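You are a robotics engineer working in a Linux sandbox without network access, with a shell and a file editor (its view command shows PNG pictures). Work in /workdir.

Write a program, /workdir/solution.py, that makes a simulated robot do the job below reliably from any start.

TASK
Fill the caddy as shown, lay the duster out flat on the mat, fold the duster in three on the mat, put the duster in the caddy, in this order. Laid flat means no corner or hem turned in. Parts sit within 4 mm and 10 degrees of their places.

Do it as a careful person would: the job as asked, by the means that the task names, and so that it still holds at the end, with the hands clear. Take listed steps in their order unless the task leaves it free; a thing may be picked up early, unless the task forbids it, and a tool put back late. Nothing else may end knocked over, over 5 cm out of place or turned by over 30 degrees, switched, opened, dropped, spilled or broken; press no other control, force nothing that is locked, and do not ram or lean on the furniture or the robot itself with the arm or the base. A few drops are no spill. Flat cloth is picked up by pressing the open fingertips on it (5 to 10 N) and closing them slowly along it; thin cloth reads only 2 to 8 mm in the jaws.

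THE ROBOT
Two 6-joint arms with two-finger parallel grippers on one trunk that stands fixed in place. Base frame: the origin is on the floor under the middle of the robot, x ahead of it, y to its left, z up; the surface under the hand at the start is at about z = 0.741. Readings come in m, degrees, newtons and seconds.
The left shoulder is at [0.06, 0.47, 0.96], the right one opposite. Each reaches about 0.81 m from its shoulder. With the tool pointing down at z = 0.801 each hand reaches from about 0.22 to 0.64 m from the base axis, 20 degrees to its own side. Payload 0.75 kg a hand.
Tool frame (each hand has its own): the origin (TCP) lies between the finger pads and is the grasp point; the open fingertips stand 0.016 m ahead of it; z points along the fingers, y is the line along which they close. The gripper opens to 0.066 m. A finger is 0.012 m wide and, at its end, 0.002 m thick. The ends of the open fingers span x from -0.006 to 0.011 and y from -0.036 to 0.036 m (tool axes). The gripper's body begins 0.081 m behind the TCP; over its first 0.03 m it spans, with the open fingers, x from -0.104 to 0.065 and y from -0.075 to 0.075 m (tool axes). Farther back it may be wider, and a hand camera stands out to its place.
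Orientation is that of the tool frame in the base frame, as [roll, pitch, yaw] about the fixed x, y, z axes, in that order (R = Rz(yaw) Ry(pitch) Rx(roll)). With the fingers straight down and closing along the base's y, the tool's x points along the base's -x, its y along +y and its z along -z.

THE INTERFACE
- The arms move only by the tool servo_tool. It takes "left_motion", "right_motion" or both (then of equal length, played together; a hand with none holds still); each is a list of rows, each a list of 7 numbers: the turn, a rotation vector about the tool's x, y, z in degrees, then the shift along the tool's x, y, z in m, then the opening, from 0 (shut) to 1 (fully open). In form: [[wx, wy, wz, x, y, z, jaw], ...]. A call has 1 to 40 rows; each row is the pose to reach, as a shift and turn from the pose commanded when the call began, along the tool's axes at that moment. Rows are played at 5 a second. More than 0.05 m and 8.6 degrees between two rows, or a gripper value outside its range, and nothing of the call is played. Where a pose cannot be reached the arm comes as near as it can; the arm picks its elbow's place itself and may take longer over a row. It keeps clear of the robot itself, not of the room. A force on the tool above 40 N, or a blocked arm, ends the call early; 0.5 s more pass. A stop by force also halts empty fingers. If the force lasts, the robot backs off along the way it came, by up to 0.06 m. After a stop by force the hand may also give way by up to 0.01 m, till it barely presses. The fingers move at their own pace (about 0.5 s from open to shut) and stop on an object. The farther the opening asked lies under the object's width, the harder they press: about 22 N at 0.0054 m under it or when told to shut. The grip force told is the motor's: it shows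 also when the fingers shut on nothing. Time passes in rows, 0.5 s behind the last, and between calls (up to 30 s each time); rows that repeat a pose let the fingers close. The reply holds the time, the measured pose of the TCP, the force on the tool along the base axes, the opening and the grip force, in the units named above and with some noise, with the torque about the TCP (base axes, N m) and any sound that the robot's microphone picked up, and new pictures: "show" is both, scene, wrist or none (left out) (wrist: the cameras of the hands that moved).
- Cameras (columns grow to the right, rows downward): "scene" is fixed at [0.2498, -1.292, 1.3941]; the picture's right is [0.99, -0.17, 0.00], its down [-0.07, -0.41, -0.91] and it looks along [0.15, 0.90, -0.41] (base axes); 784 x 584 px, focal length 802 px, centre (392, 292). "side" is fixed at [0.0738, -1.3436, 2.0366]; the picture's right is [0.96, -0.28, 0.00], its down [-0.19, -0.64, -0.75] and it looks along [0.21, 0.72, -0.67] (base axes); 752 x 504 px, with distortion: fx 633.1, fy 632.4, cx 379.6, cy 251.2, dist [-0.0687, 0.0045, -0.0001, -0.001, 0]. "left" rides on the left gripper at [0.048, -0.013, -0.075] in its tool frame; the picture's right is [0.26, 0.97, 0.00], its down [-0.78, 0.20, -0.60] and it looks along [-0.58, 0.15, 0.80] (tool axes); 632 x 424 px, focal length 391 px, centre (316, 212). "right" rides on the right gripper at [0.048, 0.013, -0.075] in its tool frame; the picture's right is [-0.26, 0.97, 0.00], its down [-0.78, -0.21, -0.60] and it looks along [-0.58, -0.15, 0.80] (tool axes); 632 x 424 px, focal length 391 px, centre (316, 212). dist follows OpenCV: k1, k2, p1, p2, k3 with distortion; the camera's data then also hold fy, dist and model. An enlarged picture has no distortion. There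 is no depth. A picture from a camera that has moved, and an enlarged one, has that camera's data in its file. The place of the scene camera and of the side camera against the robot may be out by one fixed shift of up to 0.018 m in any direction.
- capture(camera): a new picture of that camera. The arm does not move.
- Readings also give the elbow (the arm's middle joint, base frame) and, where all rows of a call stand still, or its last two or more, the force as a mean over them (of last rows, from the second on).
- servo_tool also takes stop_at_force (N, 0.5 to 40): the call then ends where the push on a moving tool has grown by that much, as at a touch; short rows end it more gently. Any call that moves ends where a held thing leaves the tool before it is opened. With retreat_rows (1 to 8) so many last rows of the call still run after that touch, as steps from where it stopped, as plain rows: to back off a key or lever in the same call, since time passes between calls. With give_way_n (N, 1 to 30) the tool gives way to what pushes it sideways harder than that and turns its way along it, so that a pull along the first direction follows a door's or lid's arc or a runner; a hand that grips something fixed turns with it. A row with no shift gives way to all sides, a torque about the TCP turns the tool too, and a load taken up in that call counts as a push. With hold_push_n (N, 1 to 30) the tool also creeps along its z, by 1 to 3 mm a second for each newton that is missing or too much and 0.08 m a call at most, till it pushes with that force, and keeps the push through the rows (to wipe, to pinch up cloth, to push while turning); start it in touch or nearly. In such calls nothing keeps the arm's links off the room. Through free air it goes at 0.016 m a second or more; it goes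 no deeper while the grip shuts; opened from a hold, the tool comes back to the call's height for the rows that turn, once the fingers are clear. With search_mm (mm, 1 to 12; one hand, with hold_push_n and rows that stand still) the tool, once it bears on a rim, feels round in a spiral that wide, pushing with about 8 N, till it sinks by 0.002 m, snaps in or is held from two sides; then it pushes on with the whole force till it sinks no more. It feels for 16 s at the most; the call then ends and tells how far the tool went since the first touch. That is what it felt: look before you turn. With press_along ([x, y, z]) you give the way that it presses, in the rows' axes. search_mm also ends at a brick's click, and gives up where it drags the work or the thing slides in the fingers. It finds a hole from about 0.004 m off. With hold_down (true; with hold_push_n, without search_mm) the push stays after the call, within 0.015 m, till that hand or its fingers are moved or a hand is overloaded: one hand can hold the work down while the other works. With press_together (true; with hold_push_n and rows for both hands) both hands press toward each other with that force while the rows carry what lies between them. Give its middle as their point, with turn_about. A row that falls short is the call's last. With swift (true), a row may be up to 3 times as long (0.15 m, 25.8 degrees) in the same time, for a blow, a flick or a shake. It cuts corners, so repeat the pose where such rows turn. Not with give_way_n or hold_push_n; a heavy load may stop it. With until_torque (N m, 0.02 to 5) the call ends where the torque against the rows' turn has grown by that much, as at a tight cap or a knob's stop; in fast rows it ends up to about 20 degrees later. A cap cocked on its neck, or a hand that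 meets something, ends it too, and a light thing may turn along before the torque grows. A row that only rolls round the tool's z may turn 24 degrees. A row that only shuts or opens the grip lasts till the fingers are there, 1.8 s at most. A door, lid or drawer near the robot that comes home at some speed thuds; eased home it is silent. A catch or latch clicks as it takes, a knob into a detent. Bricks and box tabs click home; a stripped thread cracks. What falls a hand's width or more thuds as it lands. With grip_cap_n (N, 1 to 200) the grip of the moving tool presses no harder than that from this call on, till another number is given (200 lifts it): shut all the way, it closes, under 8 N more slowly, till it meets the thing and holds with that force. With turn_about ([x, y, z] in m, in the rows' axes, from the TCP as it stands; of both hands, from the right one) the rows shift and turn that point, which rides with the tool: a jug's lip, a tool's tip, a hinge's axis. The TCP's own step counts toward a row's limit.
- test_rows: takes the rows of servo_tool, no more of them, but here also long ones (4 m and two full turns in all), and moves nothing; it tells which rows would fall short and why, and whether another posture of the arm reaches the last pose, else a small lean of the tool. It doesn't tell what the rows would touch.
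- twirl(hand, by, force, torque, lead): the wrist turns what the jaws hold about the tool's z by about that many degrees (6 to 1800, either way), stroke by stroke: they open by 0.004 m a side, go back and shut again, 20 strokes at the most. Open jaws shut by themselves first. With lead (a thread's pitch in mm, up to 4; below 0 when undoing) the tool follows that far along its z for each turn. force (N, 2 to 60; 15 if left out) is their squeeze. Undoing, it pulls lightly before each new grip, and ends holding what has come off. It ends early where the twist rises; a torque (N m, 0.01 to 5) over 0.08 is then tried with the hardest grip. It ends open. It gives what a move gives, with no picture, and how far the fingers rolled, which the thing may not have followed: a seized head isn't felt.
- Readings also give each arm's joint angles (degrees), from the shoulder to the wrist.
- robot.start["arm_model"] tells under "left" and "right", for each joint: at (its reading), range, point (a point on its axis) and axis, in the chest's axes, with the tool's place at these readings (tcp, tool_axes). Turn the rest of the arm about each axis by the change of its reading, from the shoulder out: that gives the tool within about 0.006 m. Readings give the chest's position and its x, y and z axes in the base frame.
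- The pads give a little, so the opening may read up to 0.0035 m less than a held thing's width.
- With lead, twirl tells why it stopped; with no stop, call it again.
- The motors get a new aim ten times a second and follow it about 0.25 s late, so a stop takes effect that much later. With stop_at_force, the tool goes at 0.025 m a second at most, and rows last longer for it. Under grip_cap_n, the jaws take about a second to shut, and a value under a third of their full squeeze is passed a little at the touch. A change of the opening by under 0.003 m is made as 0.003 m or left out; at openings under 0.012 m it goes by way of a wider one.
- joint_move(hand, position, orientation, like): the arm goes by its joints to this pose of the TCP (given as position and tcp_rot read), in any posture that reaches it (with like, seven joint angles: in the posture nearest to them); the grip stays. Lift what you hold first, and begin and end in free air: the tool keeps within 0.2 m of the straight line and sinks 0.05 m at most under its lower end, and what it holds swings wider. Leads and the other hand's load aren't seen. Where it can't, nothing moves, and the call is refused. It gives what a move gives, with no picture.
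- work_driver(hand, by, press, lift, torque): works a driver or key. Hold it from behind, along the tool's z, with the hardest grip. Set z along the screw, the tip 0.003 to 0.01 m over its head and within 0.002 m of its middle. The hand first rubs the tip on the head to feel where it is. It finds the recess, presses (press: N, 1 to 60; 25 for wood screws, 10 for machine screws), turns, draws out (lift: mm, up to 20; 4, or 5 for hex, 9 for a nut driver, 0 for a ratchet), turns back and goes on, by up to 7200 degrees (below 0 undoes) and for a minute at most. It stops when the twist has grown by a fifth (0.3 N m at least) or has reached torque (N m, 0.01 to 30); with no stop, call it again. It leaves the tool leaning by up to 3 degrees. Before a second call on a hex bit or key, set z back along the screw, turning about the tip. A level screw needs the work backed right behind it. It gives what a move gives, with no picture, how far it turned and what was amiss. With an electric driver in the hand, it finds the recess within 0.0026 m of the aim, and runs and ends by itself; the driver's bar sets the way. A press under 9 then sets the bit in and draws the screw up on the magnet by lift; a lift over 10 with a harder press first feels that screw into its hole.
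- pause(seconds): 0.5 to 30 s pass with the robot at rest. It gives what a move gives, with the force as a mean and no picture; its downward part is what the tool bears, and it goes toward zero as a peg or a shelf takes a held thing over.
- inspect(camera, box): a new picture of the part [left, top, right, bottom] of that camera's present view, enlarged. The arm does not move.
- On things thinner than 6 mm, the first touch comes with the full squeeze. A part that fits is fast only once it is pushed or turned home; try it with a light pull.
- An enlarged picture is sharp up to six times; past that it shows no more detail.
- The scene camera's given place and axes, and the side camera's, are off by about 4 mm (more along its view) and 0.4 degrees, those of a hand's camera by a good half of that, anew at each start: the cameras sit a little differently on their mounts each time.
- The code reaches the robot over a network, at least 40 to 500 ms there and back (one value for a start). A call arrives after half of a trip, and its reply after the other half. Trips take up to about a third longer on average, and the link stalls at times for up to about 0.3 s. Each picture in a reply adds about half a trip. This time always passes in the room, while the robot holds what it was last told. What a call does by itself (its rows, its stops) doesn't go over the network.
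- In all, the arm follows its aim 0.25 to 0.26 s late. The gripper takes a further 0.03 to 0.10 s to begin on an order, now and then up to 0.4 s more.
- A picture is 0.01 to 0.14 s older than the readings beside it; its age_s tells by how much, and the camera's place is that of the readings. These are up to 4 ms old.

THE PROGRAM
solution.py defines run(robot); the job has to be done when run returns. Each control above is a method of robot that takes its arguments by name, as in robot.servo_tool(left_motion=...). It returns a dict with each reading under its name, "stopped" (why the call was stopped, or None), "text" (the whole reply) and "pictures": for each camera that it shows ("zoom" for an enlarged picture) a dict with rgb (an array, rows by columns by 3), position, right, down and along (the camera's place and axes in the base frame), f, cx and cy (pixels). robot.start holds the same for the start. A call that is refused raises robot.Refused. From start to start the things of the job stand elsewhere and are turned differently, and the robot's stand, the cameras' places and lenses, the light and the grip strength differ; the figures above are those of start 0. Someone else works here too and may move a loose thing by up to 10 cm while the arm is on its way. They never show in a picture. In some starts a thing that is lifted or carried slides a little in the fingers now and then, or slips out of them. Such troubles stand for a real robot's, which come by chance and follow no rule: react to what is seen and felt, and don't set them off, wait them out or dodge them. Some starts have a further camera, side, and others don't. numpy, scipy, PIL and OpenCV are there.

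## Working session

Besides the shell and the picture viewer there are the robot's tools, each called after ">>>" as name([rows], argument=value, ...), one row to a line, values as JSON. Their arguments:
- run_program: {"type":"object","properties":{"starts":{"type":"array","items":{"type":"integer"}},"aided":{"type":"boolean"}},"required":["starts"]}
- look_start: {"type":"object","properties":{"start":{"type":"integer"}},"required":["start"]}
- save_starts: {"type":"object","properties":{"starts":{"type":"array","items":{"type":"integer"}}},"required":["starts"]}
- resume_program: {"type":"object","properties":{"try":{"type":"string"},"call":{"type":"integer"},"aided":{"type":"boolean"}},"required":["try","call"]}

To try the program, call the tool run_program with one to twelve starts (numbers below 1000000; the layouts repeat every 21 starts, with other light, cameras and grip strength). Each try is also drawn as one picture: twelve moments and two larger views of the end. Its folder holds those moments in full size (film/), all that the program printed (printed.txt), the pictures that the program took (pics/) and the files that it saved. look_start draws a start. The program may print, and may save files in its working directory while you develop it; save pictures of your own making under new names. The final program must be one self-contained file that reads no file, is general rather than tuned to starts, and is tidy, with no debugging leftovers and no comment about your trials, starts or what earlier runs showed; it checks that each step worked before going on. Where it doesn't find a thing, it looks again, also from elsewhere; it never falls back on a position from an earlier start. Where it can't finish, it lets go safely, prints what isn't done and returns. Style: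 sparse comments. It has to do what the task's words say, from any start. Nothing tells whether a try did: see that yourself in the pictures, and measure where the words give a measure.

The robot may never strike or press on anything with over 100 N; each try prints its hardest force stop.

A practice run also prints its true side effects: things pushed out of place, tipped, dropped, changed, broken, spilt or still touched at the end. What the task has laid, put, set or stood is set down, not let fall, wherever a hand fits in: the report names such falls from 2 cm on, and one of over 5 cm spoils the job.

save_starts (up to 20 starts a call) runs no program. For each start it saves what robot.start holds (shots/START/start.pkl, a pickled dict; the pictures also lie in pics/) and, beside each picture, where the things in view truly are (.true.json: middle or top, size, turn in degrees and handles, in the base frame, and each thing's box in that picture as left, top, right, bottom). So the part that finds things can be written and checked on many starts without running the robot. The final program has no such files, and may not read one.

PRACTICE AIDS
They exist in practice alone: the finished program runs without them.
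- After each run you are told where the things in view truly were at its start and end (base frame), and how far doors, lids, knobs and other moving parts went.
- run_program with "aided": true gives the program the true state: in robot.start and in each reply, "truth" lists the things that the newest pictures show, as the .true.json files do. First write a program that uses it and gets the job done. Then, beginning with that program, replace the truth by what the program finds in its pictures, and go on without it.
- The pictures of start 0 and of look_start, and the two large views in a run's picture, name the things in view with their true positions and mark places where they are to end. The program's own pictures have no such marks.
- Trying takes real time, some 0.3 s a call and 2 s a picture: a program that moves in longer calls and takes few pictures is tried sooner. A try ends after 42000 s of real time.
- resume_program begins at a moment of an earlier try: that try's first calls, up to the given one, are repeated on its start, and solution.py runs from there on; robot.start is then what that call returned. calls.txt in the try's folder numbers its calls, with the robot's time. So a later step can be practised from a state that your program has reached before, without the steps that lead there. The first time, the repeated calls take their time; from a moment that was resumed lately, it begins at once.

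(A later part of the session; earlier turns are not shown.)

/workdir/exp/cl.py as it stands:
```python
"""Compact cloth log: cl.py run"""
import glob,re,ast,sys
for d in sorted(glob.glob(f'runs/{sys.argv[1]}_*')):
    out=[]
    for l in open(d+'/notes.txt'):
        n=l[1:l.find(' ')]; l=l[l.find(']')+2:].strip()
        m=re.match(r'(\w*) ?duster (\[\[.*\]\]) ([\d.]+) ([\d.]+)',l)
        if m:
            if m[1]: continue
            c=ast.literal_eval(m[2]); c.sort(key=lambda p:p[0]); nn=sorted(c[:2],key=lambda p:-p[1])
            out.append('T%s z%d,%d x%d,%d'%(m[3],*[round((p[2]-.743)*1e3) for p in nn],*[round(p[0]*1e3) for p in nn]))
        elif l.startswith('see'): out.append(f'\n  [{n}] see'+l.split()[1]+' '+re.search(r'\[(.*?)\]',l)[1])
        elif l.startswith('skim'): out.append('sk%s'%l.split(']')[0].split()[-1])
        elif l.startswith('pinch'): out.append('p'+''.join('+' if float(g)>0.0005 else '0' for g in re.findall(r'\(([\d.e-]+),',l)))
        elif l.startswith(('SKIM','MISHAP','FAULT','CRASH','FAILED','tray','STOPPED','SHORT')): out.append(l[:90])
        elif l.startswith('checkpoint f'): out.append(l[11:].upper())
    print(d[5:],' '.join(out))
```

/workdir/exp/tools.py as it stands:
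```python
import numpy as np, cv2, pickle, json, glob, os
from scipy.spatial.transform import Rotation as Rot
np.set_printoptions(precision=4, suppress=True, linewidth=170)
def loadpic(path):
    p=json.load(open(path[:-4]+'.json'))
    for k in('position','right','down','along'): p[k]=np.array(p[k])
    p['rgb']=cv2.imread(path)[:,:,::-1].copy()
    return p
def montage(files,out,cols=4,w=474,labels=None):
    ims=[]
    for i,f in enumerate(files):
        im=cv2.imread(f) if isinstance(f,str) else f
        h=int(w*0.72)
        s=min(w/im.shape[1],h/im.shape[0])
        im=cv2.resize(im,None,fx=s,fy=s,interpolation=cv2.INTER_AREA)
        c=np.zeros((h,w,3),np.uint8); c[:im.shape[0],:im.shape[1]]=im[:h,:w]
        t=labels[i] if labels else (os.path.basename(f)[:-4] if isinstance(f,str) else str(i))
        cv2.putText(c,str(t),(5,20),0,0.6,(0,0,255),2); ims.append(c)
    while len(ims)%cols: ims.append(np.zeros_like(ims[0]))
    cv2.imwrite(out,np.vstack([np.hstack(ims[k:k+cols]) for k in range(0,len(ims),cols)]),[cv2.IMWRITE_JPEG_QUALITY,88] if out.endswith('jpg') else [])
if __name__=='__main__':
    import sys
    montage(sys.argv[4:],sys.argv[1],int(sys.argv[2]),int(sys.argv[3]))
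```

```bash
cd /workdir && cat src/c_sight.py; cat exp/replay.py; ls runs/039_start230/pics | grep png | tr '\n' ' '
```

```text
# Each material from shade to light, with the camera balanced on the mat.
PALETTE = {
    "bench": [(70, 64, 49), (130, 122, 103), (182, 173, 151), (235, 225, 200)],
    "mat": [(30, 42, 32), (60, 80, 65), (80, 105, 85), (115, 137, 119), (160, 178, 160)],
    "grey": [(8, 8, 8), (66, 67, 69), (150, 151, 150), (280, 280, 275)],
    "duster": [(60, 48, 14), (140, 118, 44), (199, 172, 60), (245, 215, 85), (200, 176, 88), (150, 129, 66)],
    "lid": [(26, 50, 37), (50, 84, 66), (67, 119, 93), (105, 160, 132), (94, 132, 114), (42, 68, 56)],
    "amber": [(45, 21, 6), (105, 58, 22), (140, 90, 55)],
    "dark": [(28, 19, 14), (54, 38, 29), (99, 74, 64), (135, 107, 97)],
    "tan": [(70, 51, 30), (124, 94, 60), (186, 148, 101), (290, 250, 178), (223, 190, 130), (160, 129, 80), (105, 80, 44)],
    "caddy": [(50, 31, 18), (115, 79, 50), (198, 143, 98), (260, 190, 133)],
}
# The corners of a finger in the tool's axes, y from the pad outward.
FINGER = np.array([[x, y, z] for xs, ys, z in (((-3, 10), (-1, 3), 17), ((-8, 15), (-1, 10), -4), ((-22, 24), (-1, 36), -60))
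                   for x in xs for y in ys]) / 1000


def tint(rgb):
    r, g, b = np.moveaxis(np.log(np.asarray(rgb, np.float32) + 8), -1, 0)
    return np.stack([r - g, 0.8 * (b - g), 0.3 * g], -1)


@lru_cache(4)
def colour_table(gain):
    """For every colour of a camera, how likely each material is; bright colours clip."""
    levels = np.arange(2, 256, 4)
    colours = tint(np.stack(np.meshgrid(levels, levels, levels, indexing="ij"), -1).reshape(-1, 3) * gain)
    weights = []
    for shades in map(np.array, PALETTE.values()):
        shades = np.vstack([np.geomspace(a, b, 10) for a, b in zip(shades, shades[1:])])
        distance = cKDTree(tint(np.minimum(shades, 254 * np.array(gain)))).query(colours)[0]
        weights.append((1 + (distance / 0.05) ** 2) ** -2.0)
    return dict(zip(PALETTE, np.float32(weights / (np.sum(weights, 0) + 0.01))))


def pick_up(image, pixels):
    pixels = np.clip(pixels, -1e4, 1e4).astype(np.float32)
    return cv2.remap(image, pixels[..., 0], pixels[..., 1], cv2.INTER_LINEAR)


class Sight:
    """A hand's view, sorted by material."""

    def __init__(self, view):
        self.view = view
        self.image = blurred(view.rgb, 0.7)
        index = np.clip(blurred(view.rgb, 1.0) / view.gain / 4, 0, 63).astype(np.int32)
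        self.index = index @ np.array([4096, 64, 1], np.int32)
        self.shade = np.log(self.image + 20)
        self.free = np.zeros(self.index.shape, np.float32)
        self.free[4:-4, 4:-4] = 1
        p, R = view.tool
        for side in (1, -1):
            self.hide(p + (FINGER + [0, view.gap / 2, 0]) * [1, side, 1] @ R.T)

    def hide(self, points):
        pixels = np.clip(self.view.project(points), -5e3, 5e3)
        cv2.fillConvexPoly(self.free, cv2.convexHull(pixels.round().astype(np.int32)), 0)

    def share(self, *materials):
        table = colour_table(tuple(self.view.gain))
        return sum(table[name] for name in materials)[self.index]

    def silhouette(self, points, count=48):
        """Points round the outline of a convex solid, and its outward normals in the picture."""
        pixels = self.view.project(points)
        hull = cv2.convexHull(pixels.astype(np.float32), returnPoints=False)[:, 0]
        hull = np.r_[hull, hull[0]]
        steps = np.diff(pixels[hull], axis=0)
        way = np.r_[0, np.cumsum(np.linalg.norm(steps, axis=1))]
        t = (np.arange(count) + 0.5) / count * way[-1]
        rim = np.stack([np.interp(t, way, points[hull, k]) for k in range(3)], 1)
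        return rim, unit(steps[np.clip(np.searchsorted(way, t) - 1, 0, len(steps) - 1)][:, ::-1] * [1, -1])

    def edges(self, rim, normals, shifts, reach, share=None):
        """For each shift of the rim: how much of it shows as an edge, and how much of it is in view."""
        pixels = self.view.project(rim + shifts[:, None])
        inner, outer = pixels - reach * normals, pixels + reach * normals
        free = pick_up(self.free, inner) * pick_up(self.free, outer)
        step = np.tanh(np.linalg.norm(pick_up(self.shade, inner) - pick_up(self.shade, outer), axis=-1) / 0.45)
        if share is not None:
            inner, outer = pick_up(share, inner - normals), pick_up(share, outer + normals)
            step = 0.5 * (step * (0.3 + 0.7 * inner) + inner - 1.6 * outer)
        return (step * free).mean(1), free.mean(1)


def drum(radius, *heights, centre=(0, 0)):
    return np.array([at(centre + radius * heading(a), z) for z in heights for a in range(0, 360, 10)])


def slab(half, *heights, centre=(0, 0)):
    return np.array([at(np.add(centre, np.multiply(half, s)), z) for z in heights for s in ((1, 1), (-1, 1), (-1, -1), (1, -1))])


def placed(points, place):
    """Points of a thing that is at x, y, z with a yaw."""
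    return points @ turn(np.radians(place[3]) * UP).T + place[:3]


def refine(score, place, passes):
    """Grid search about a place; each pass gives the span and step of the shift, then of the yaw."""
    best = 0.0
    for span, step, swing, tick in passes:
        shifts = grid((0, 0), (span, span), step, 0).reshape(-1, 3)
        yaws = place[3] + np.arange(-swing, swing + tick / 2, tick)
        scores = np.array([score(np.r_[place[:3], yaw], shifts, step) for yaw in yaws])
        k, i = np.unravel_index(scores.argmax(), scores.shape)
        best, place = float(scores[k, i]), np.r_[place[:3] + shifts[i], yaws[k]]
    return best, place


# A last pass that only scores, with an eye for blurred edges.
JUDGE = (0, 0.002, 0, 1)


def reach_for(sight, place, step):
    return max(1.3, 1.2 * step * sight.view.f[0] / norm(place[:3] - sight.view.c))


class Part:
    """A part of the kit, standing or fallen: its size, its looks as convex pieces, and its socket in the caddy."""

    def __init__(self, name, pieces, socket=(0, 0), upright=None):
        self.name, self.pieces, self.socket, self.upright = name, pieces, np.array(socket), upright or self
        self.solid = np.vstack([points for points, _ in pieces])
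        self.half, self.height = np.abs(self.solid[:, :2]).max(0), self.solid[:, 2].max()
        self.round = abs(self.half[0] - self.half[1]) < 0.001 and not upright
        self.grip = max(self.height / 2, 0.012) if upright else GRIP
        # How far either way its yaw has to be searched.
        self.swing = 0 if self.round else 180 if self.upright.round else 90
        self.fallen = [] if upright else [self.on_its_side(yaw) for yaw in ((0,) if self.round else (0, 90))]

    @property
    def waist(self):
        return min(GRIP, self.height - 0.008)

    def on_its_side(self, yaw):
        """The part lying with its top along x and its waist over the origin."""
        axes = turn([0, np.pi / 2, 0]) @ turn(np.radians(yaw) * UP)
        shift = np.array([-self.waist, 0, self.half[yaw // 90]])
        return Part(self.name, [(points @ axes.T + shift, materials) for points, materials in self.pieces], upright=self)

    def reversed(self, place):
        """The place of a lying part with its ends swapped."""
        return place + np.r_[(self.solid[:, 0].max() + self.solid[:, 0].min()) * heading(place[3]), 0, 180]

    def scorer(self, sights, level=None):
        """Tells how well the part shows at a place; of one that is sunk in at a level, only the top counts."""
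        pieces = self.pieces[-1:] if level else self.pieces
        shares = [[sight.share(*materials) for _, materials in pieces] for sight in sights]

        def score(place, shifts, step):
            found = seen = 0
            for sight, maps in zip(sights, shares):
                for (points, _), share in zip(pieces, maps):
                    rim, normals = sight.silhouette(np.maximum(placed(points, place), [-9, -9, level or 0]))
                    shown, free = sight.edges(rim, normals, shifts, reach_for(sight, place, step), share)
                    found, seen = found + shown, seen + free
            return found / (seen + 0.2 * len(pieces))
        return score

    def candidates(self, sights, centre, half, z, count):
        """Places where the part's colours fill its volume."""
        step = 0.003
        points = grid(centre, half, step, z)
        fill, pieces = 1.0, self.pieces if self.fallen else self.pieces[:1]
        for solid, materials in pieces:
            found, seen = 0, 1
            for sight in sights:
                share = sight.share(*materials) * sight.free
                for height in np.linspace(solid[:, 2].min(), solid[:, 2].max(), 4):
                    found = found + sight.view.sample(share, points + height * UP)
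                    seen = seen + sight.view.sample(sight.free, points + height * UP)
            fill = fill * blurred(found / seen, 0.5 * self.half[1] / step) ** (1 / len(pieces))
        peaks = (fill == ndimage.maximum_filter(fill, 7)) & (fill > 0.15)
        return [np.r_[p, 180] for p in points[peaks][np.argsort(-fill[peaks])[:count]]]

    def find(self, sights, centre, half, z):
        """The best place for the part within a patch of the bench, and how well it fits there."""
        score = self.scorer(sights)
        span, step, count = (0.012, 0.002, 8) if self.fallen else (0.03, 0.003, 4)
        fine = [(0.003, 0.0006, min(self.swing, 10), 2), (0.0008, 0.0002, min(self.swing, 2), 0.5)]
        rough = [refine(score, place, [(span, step, self.swing, 10)]) for place in self.candidates(sights, centre, half, z, count)]
        fits = [refine(score, place, fine + [JUDGE]) for _, place in sorted(rough, key=lambda fit: -fit[0])[:3]]
        fit, place = max(fits, key=lambda fit: fit[0], default=(0.0, None))
        if fits and self.swing == 180:
            place = max((refine(score, start, fine) for start in (place, self.reversed(place))), key=lambda fit: fit[0])[1]
        return fit, place


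GRIP = 0.030
PLAY = 0.0004
BOTTLE = np.vstack([drum(0.015, 0.0, 0.056), drum(0.009, 0.069)])
STICK = np.vstack([drum(0.008, 0.0, 0.043), drum(0.0048, 0.05)])
# In the leaflet's order.
PARTS = [
    Part("oil bottle", [(BOTTLE, ("amber", "caddy")), (drum(0.010, 0.071, 0.083), ("grey",))], (0.118, 0.068)),
    Part("dark stick", [(STICK, ("dark",))], (0.054, 0.068)),
    Part("pale stick", [(STICK, ("tan",))], (0.004, 0.068)),
    Part("cork block", [(slab((0.022, 0.012), 0.0, 0.036), ("tan",))], (-0.052, 0.068)),
    Part("beeswax tin", [(drum(0.023, 0.023, 0.034), ("lid",))], (-0.120, 0.068)),
]
CADDY_HALF = np.array([0.163, 0.102])
CADDY_TOP = BENCH + 0.030
TRAY_FLOOR = BENCH + 0.006
TRAY, TRAY_HALF = np.array([0.0, -0.032]), np.array([0.156, 0.063])


def caddy_rims():
    """Points on the edges of the caddy's top, and the way across each."""
    loops = [slab(CADDY_HALF, 0), slab(TRAY_HALF, 0, centre=TRAY)]
    for part in PARTS:
        loops.append(drum(part.half[0] + PLAY, 0, centre=part.socket) if part.round else slab(part.half[::-1] + PLAY, 0, centre=part.socket))
    points, across = [], []
    for loop in loops:
        for a, b in zip(loop, np.roll(loop, -1, 0)):
            count = 1 if len(loop) > 4 else int(np.clip(norm(b - a) / 0.004, 5, 30))
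            points += [a + (b - a) * (k + 0.5) / count for k in range(count)]
            across += [np.cross(unit(b - a), UP)] * count
    return np.array(points), np.array(across)


def caddy_scorer(sights):
    points, across = caddy_rims()

    def score(place, shifts, step):
        found = seen = 0
        rim, along = placed(points, place), placed(points + 0.001 * np.cross(across, UP), place)
        for sight in sights:
            normals = unit(sight.view.project(along) - sight.view.project(rim))[:, ::-1] * [1, -1]
            shown, free = sight.edges(rim, normals, shifts, reach_for(sight, place, step))
            found, seen = found + shown, seen + free
        return found / (seen + 0.05)
    return score


def fit_caddy(sights, centre, last):
    """The caddy's place: about where it last was, or where its colour fills its outline."""
    points = grid(centre, (0.37, 0.40), 0.005, CADDY_TOP)
    votes = sum(sight.view.sample((sight.share("caddy") + 0.5 * sight.share("duster") - 0.4) * sight.free, points) for sight in sights)
    covers = sorted(rectangles(votes, points, CADDY_HALF, range(-60, 61, 5)), key=lambda fit: -fit[0])
    starts = [np.r_[x, y, CADDY_TOP, yaw] for _, (x, y, yaw) in covers[:3]] + [last] * (last is not None)
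    passes = [(0.03, 0.003, 3, 1.5), (0.004, 0.001, 1.5, 0.5), (0.001, 0.00025, 0.4, 0.1), (0, 0.001, 0, 1)]
    return max((refine(caddy_scorer(sights), start, passes) for start in starts), key=lambda fit: fit[0])


"""Replay a logged run to the program offline (no motion checks)."""
import pickle,glob,json,cv2,numpy as np,os
class Replay:
    class Refused(Exception): pass
    def __init__(s,d):
        s.d=d; s.log=pickle.load(open(d+'/log.pkl','rb')); s.i=0
        s.files={}
        for f in sorted(glob.glob(d+'/pics/*.png')): s.files.setdefault(f.split('_')[-1][:-4],[]).append(f)
        s.where={}; k={c:0 for c in s.files}
        for i,(n,kw,r) in enumerate(s.log):
            for c in r['pictures']:
                if c in k and k[c]<len(s.files[c]): s.where[i,c]=s.files[c][k[c]]; k[c]+=1
        s.start=s.get(0)
    def get(s,i):
        r=dict(s.log[i][2]); r['pictures']={c:dict(p,rgb=cv2.imread(s.where[i,c])[:,:,::-1].copy()) for c,p in r['pictures'].items()}
        return r
    def __getattr__(s,name):
        if name.startswith('_'): raise AttributeError(name)
        def call(**kw):
            s.i+=1
            assert s.log[s.i][0]==name,(s.i,s.log[s.i][0],name)
            return s.get(s.i)
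        return call
000_left.png 000_right.png 000_scene.png 000_side.png 002_left.png 003_right.png 006_left.png 007_right.png 009_left.png 010_right.png 014_left.png 015_right.png 018_left.png 019_right.png 021_left.png 022_right.png 025_left.png 028_left.png 035_left.png 045_right.png 048_right.png 056_right.png 060_right.png 077_right.png 080_left.png 082_left.png 090_left.png 100_right.png 102_right.png 107_right.png 110_right.png 128_right.png 130_left.png 132_left.png 139_left.png 149_right.png 152_right.png 158_right.png 161_right.png 183_right.png 186_right.png 192_right.png 195_right.png 197_left.png 199_left.png 201_right.png 204_right.png 206_right.png 208_left.png 215_right.png 217_right.png 219_left.png 221_left.png 223_right.png 226_right.png 228_right.png 230_left.png 237_right.png 239_right.png 241_left.png 243_left.png 245_right.png 248_right.png 250_right.png 252_left.png 258_right.png 261_right.png 263_left.png 265_left.png 267_right.png 269_right.png 271_right.png 274_left.png 280_right.png 282_right.png 284_left.png 286_left.png 289_right.png 291_right.png 293_right.png 295_left.png 301_right.png 304_right.png 306_left.png 308_left.png 310_right.png 312_right.png 314_right.png 316_left.png 323_right.png 325_right.png 327_left.png 329_left.png 331_right.png 334_right.png 336_right.png 338_left.png 
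```

```bash
cd /workdir && P=runs/039_start230/pics; python exp/tools.py /tmp/m.png 3 632 $P/128_right.png $P/183_right.png $P/186_right.png $P/192_right.png $P/195_right.png $P/208_left.png
```

```text
(no output)
```

View /tmp/m.png

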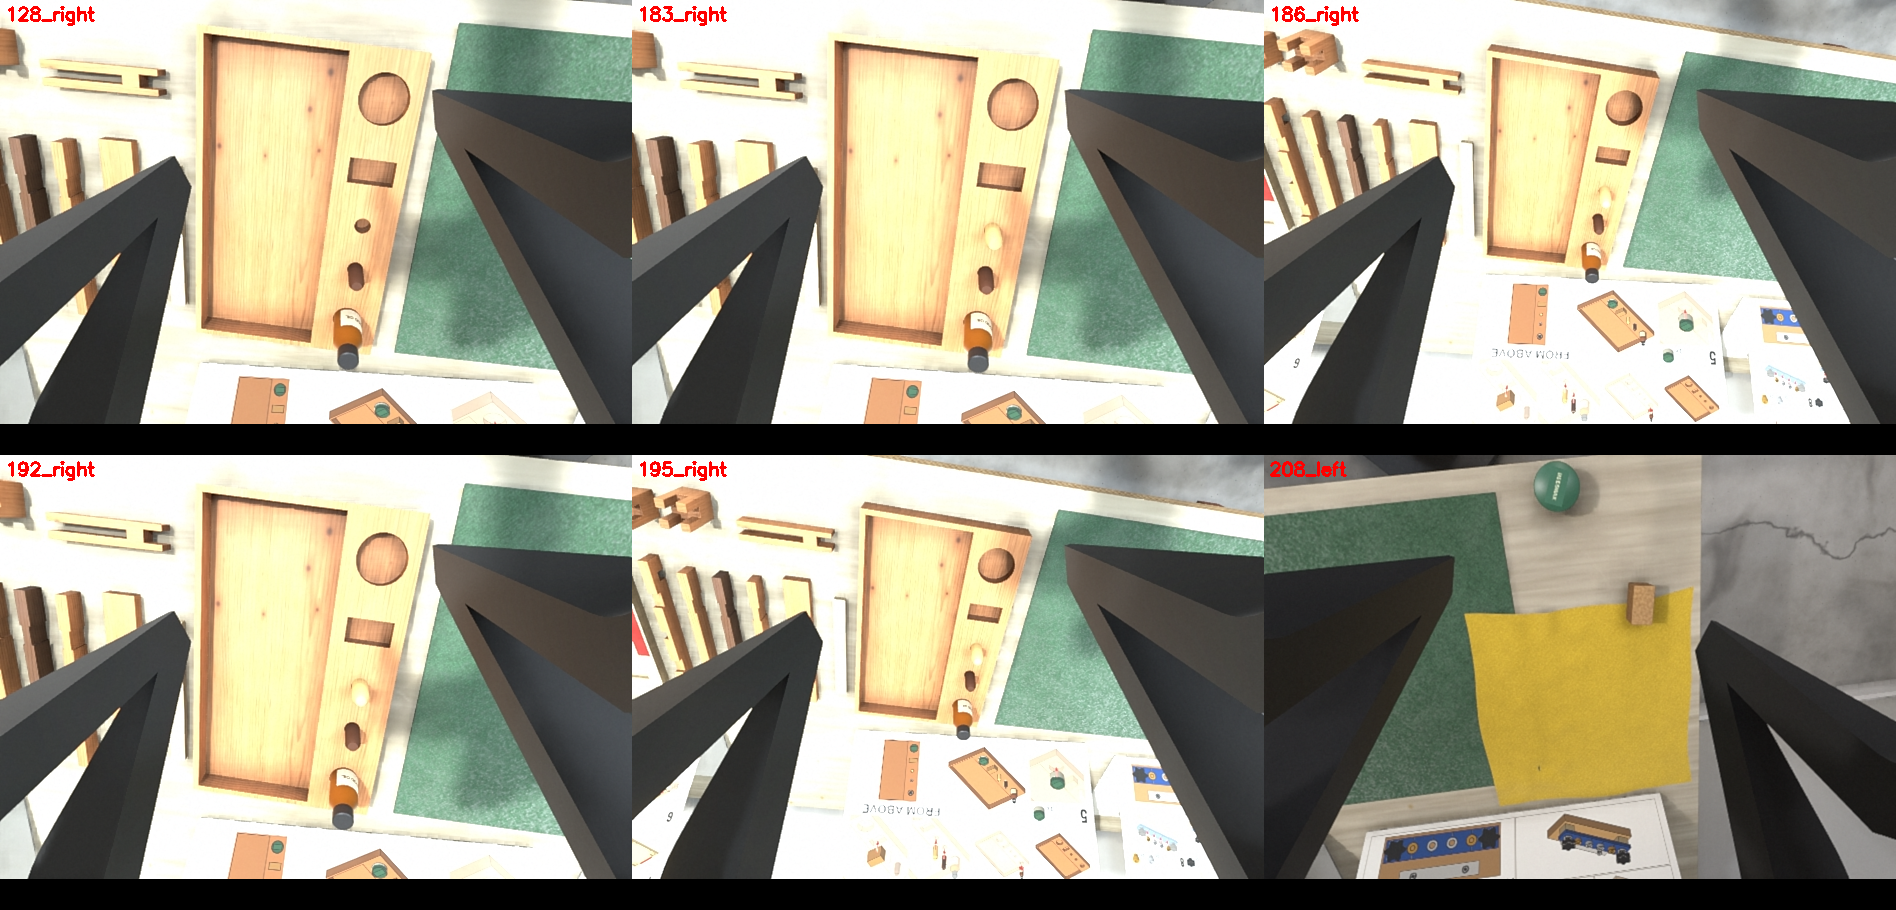

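```bash
cd /workdir && P=runs/039_start229/pics; ls $P | grep png | tr '\n' ' '; echo; cat exp/t_seat2.py; sed -n '1,3p' runs/039_start229/calls.txt; cat runs/039_start229/printed.txt
```

```text
000_left.png 000_right.png 000_scene.png 000_side.png 002_left.png 003_right.png 005_left.png 006_right.png 009_left.png 010_right.png 013_left.png 014_right.png 016_left.png 017_right.png 020_left.png 021_right.png 024_left.png 026_left.png 036_left.png 046_right.png 049_right.png 056_right.png 060_right.png 078_right.png 080_left.png 082_left.png 090_left.png 100_right.png 103_right.png 110_right.png 114_right.png 133_right.png 136_right.png 139_right.png 146_right.png 149_right.png 167_right.png 188_right.png 191_left.png 193_left.png 202_left.png 211_right.png 214_right.png 220_right.png 224_right.png 244_right.png 246_left.png 249_left.png 256_left.png 265_right.png 268_right.png 271_right.png 274_right.png 293_right.png 295_left.png 303_left.png 304_right.png 311_left.png 313_right.png 315_left.png 316_right.png 325_right.png 333_left.png 334_right.png 342_left.png 343_right.png 345_left.png 346_right.png 359_left.png 360_right.png 362_left.png 363_right.png 373_right.png 381_right.png 395_left.png 396_right.png 398_left.png 399_right.png 409_left.png 420_left.png 428_left.png 441_left.png 442_right.png 444_left.png 445_right.png 461_left.png 462_right.png 465_left.png 466_right.png 474_left.png 491_left.png 492_right.png 495_left.png 504_left.png 515_left.png 516_right.png 518_left.png 519_right.png 523_left.png 524_right.png 526_left.png 527_right.png 540_left.png 541_right.png 545_right.png 554_right.png 566_left.png 567_right.png 570_left.png 584_left.png 585_right.png 587_left.png 588_right.png 603_left.png 604_right.png 607_right.png 620_left.png 621_right.png 624_right.png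 636_left.png 637_right.png 641_right.png 653_left.png 654_right.png 657_right.png 666_right.png 678_left.png 679_right.png 682_left.png 696_left.png 697_right.png 700_right.png 711_left.png 712_right.png 715_left.png 729_left.png 730_right.png 732_left.png 733_right.png 747_left.png 748_right.png 750_left.png 751_right.png 
import sys; sys.path.insert(0,'/workdir/exp')
from rv import *
import re
def fit(p,s,caddy,h=0,span=0.0025):
    seat=np.r_[M.placed(M.at(p.socket,-0.016),caddy),caddy[3]+90]
    return M.refine(p.scorer([s],0.016-h+1e-6),seat+[0,0,h,0],[(span,0.0005,0,1)])[0]
for d in sorted(glob.glob('/workdir/runs/017_start*')):
    run=d.split('/')[-1].replace('_start','_'); r=RV(run); L=open(d+'/notes.txt').read().split('\n')
    l=[l for l in L if '] caddy ' in l][-1]; i=int(l[1:].split()[0]); s=r.sight(i)
    f,caddy=M.find_caddy([s],r.kit.caddy[:2],(0.1,0.1))
    out=['whole']+['%.2f/%.2f'%(fit(p,s,caddy),fit(p,s,caddy,0.016)) for p in M.PARTS]+['after']
    for p,l in zip(M.PARTS,[l for l in L if '] after ' in l]):
        s=r.sight(int(l[1:].split()[0])); f,c=M.refine(M.caddy_scorer([s]),caddy,[(0.014,0.001,2,0.5),(0.001,0.0002,0.4,0.1)])
        nxt=M.PARTS[(M.PARTS.index(p)+1)%5]
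        out.append('(%.2f)%.2f/%.2f n%.2f'%(f,fit(p,s,c),fit(p,s,c,0.016),fit(nxt,s,c)))
    print(run,' '.join(out))
for d in sorted(glob.glob('/workdir/runs/018_start*')):
    run=d.split('/')[-1].replace('_start','_'); r=RV(run); L=open(d+'/notes.txt').read().split('\n')
    l=[l for l in L if '] caddy ' in l][-1]; i=int(l[1:].split()[0]); s=r.sight(i)
    f,caddy=M.find_caddy([s],r.kit.caddy[:2],(0.1,0.1))
    print(run,'empty',' '.join('%.2f'%fit(p,s,caddy) for p in M.PARTS))
1 1.8 s servo_tool
2 1.9 s capture
3 2.0 s capture
the duster's corner is not where it was
the duster slipped
the hands would meet
the duster could not be brought further; not done: lay the duster flat, fold the duster, put the duster in the caddy
```

```bash
cd /workdir && P=runs/039_start229/pics; python exp/tools.py /tmp/m.png 4 470 $P/295_left.png $P/303_left.png $P/304_right.png $P/311_left.png $P/313_right.png $P/315_left.png $P/316_right.png $P/325_right.png $P/333_left.png $P/334_right.png $P/342_left.png $P/343_right.png $P/345_left.png $P/346_right.png $P/359_left.png $P/360_right.png
```

```text
(no output)
```

View /tmp/m.png

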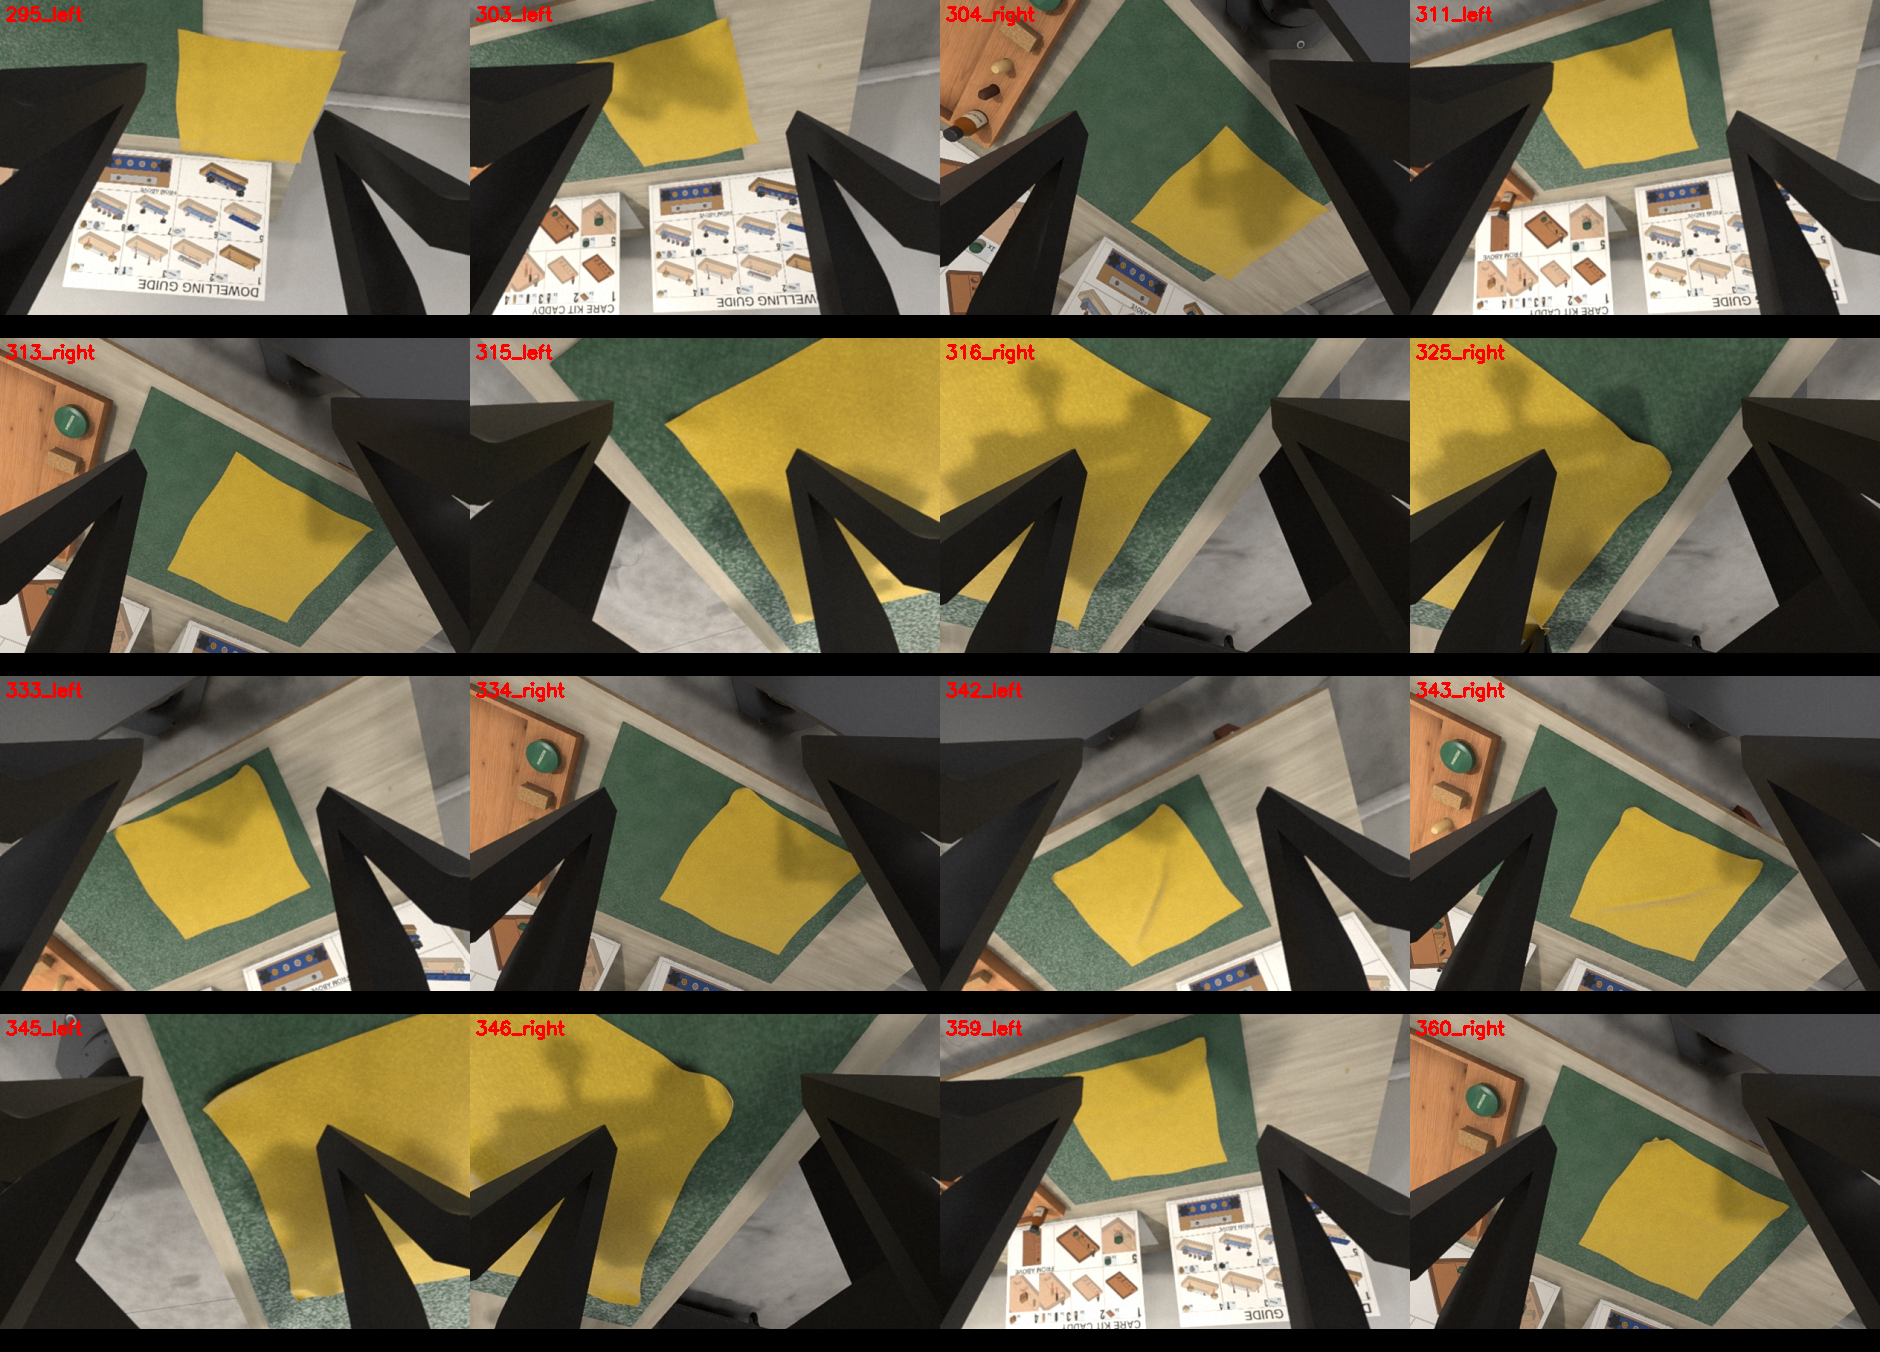

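```bash
cd /workdir && P=runs/039_start229/pics; python exp/tools.py /tmp/m.png 4 470 $P/362_left.png $P/363_right.png $P/373_right.png $P/381_right.png $P/395_left.png $P/396_right.png $P/398_left.png $P/399_right.png $P/409_left.png $P/420_left.png $P/428_left.png $P/441_left.png $P/442_right.png $P/444_left.png $P/445_right.png $P/461_left.png $P/462_right.png $P/465_left.png $P/466_right.png $P/474_left.png $P/491_left.png $P/492_right.png $P/515_left.png $P/516_right.png
```

```text
(no output)
```

View /tmp/m.png

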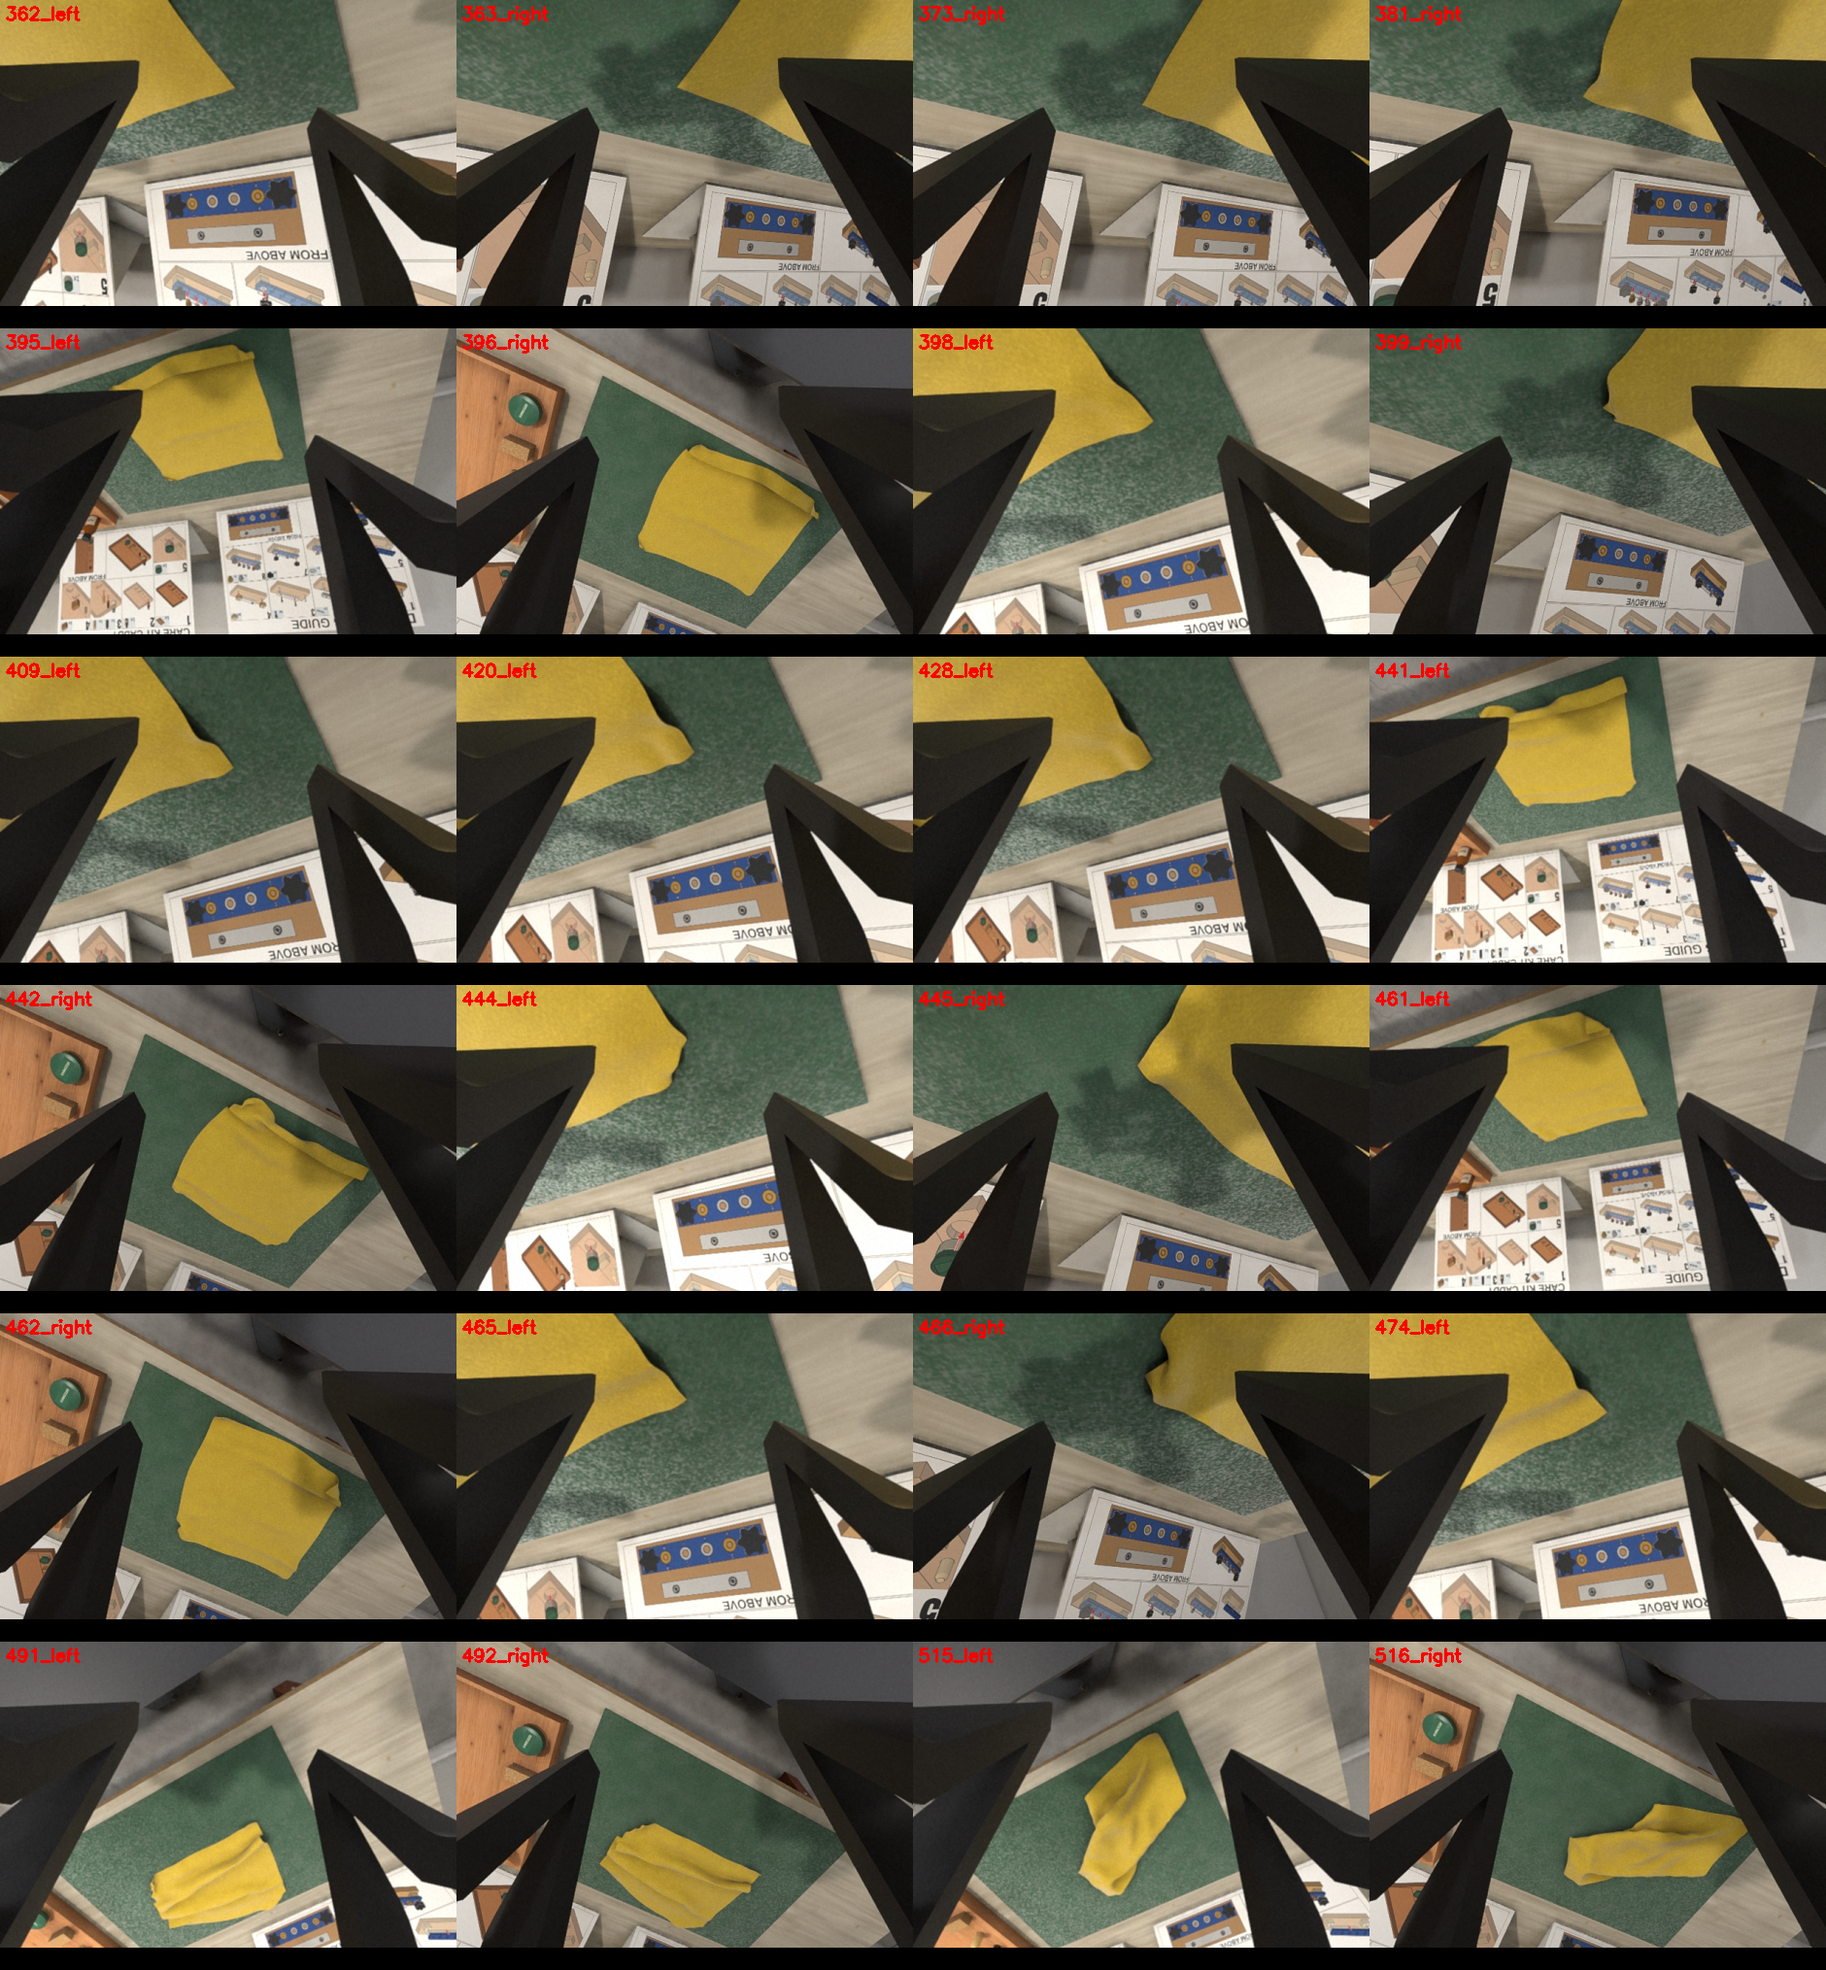

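```bash
cd /workdir && P=runs/039_start229/pics; python exp/tools.py /tmp/m.png 4 400 $P/524_right.png $P/541_right.png $P/567_right.png $P/585_right.png $P/604_right.png $P/621_right.png $P/637_right.png $P/654_right.png $P/679_right.png $P/697_right.png $P/712_right.png $P/730_right.png $P/748_right.png; grep -l "corner \[0\.[56]" runs/0[23]*/notes.txt | while read f; do echo $f $(grep -c "corner \[0\.[56]" $f); done; python exp/cl.py 030; python exp/cl.py 029
```

```text
runs/022_start140/notes.txt 6
runs/022_start141/notes.txt 1
runs/022_start142/notes.txt 1
runs/022_start146/notes.txt 7
runs/022_start147/notes.txt 3
runs/022_start151/notes.txt 4
runs/030_start146/notes.txt 5
runs/033_start169/notes.txt 6
runs/033_start172/notes.txt 6
runs/033_start173/notes.txt 15
runs/033_start180/notes.txt 7
runs/033_start182/notes.txt 7
runs/034_start169/notes.txt 2
runs/034_start170/notes.txt 2
runs/034_start180/notes.txt 3
runs/034_start181/notes.txt 1
runs/034_start183/notes.txt 3
030_start146 
  [3] see0.864 0.286 0.281 T0.91 z1,12 x403,311 p+0 p+ 
  [32] see0.85 0.2812 0.2722 T0.88 z15,13 x373,348 p++ 
  [50] see0.971 0.289 0.2823 T1.0 z4,17 x345,351 FLAT p++ FOLDED
029_start146 
  [3] see0.863 0.2891 0.2778 T0.91 z1,12 x403,311 p++ 
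  [22] see0.808 0.2826 0.2701 T0.85 z3,8 x370,329 p++ 
  [40] see0.862 0.2861 0.2783 T0.91 z1,11 x387,339 p++ 
  [58] see0.824 0.2878 0.2716 T0.87 z1,12 x388,322 p++
```

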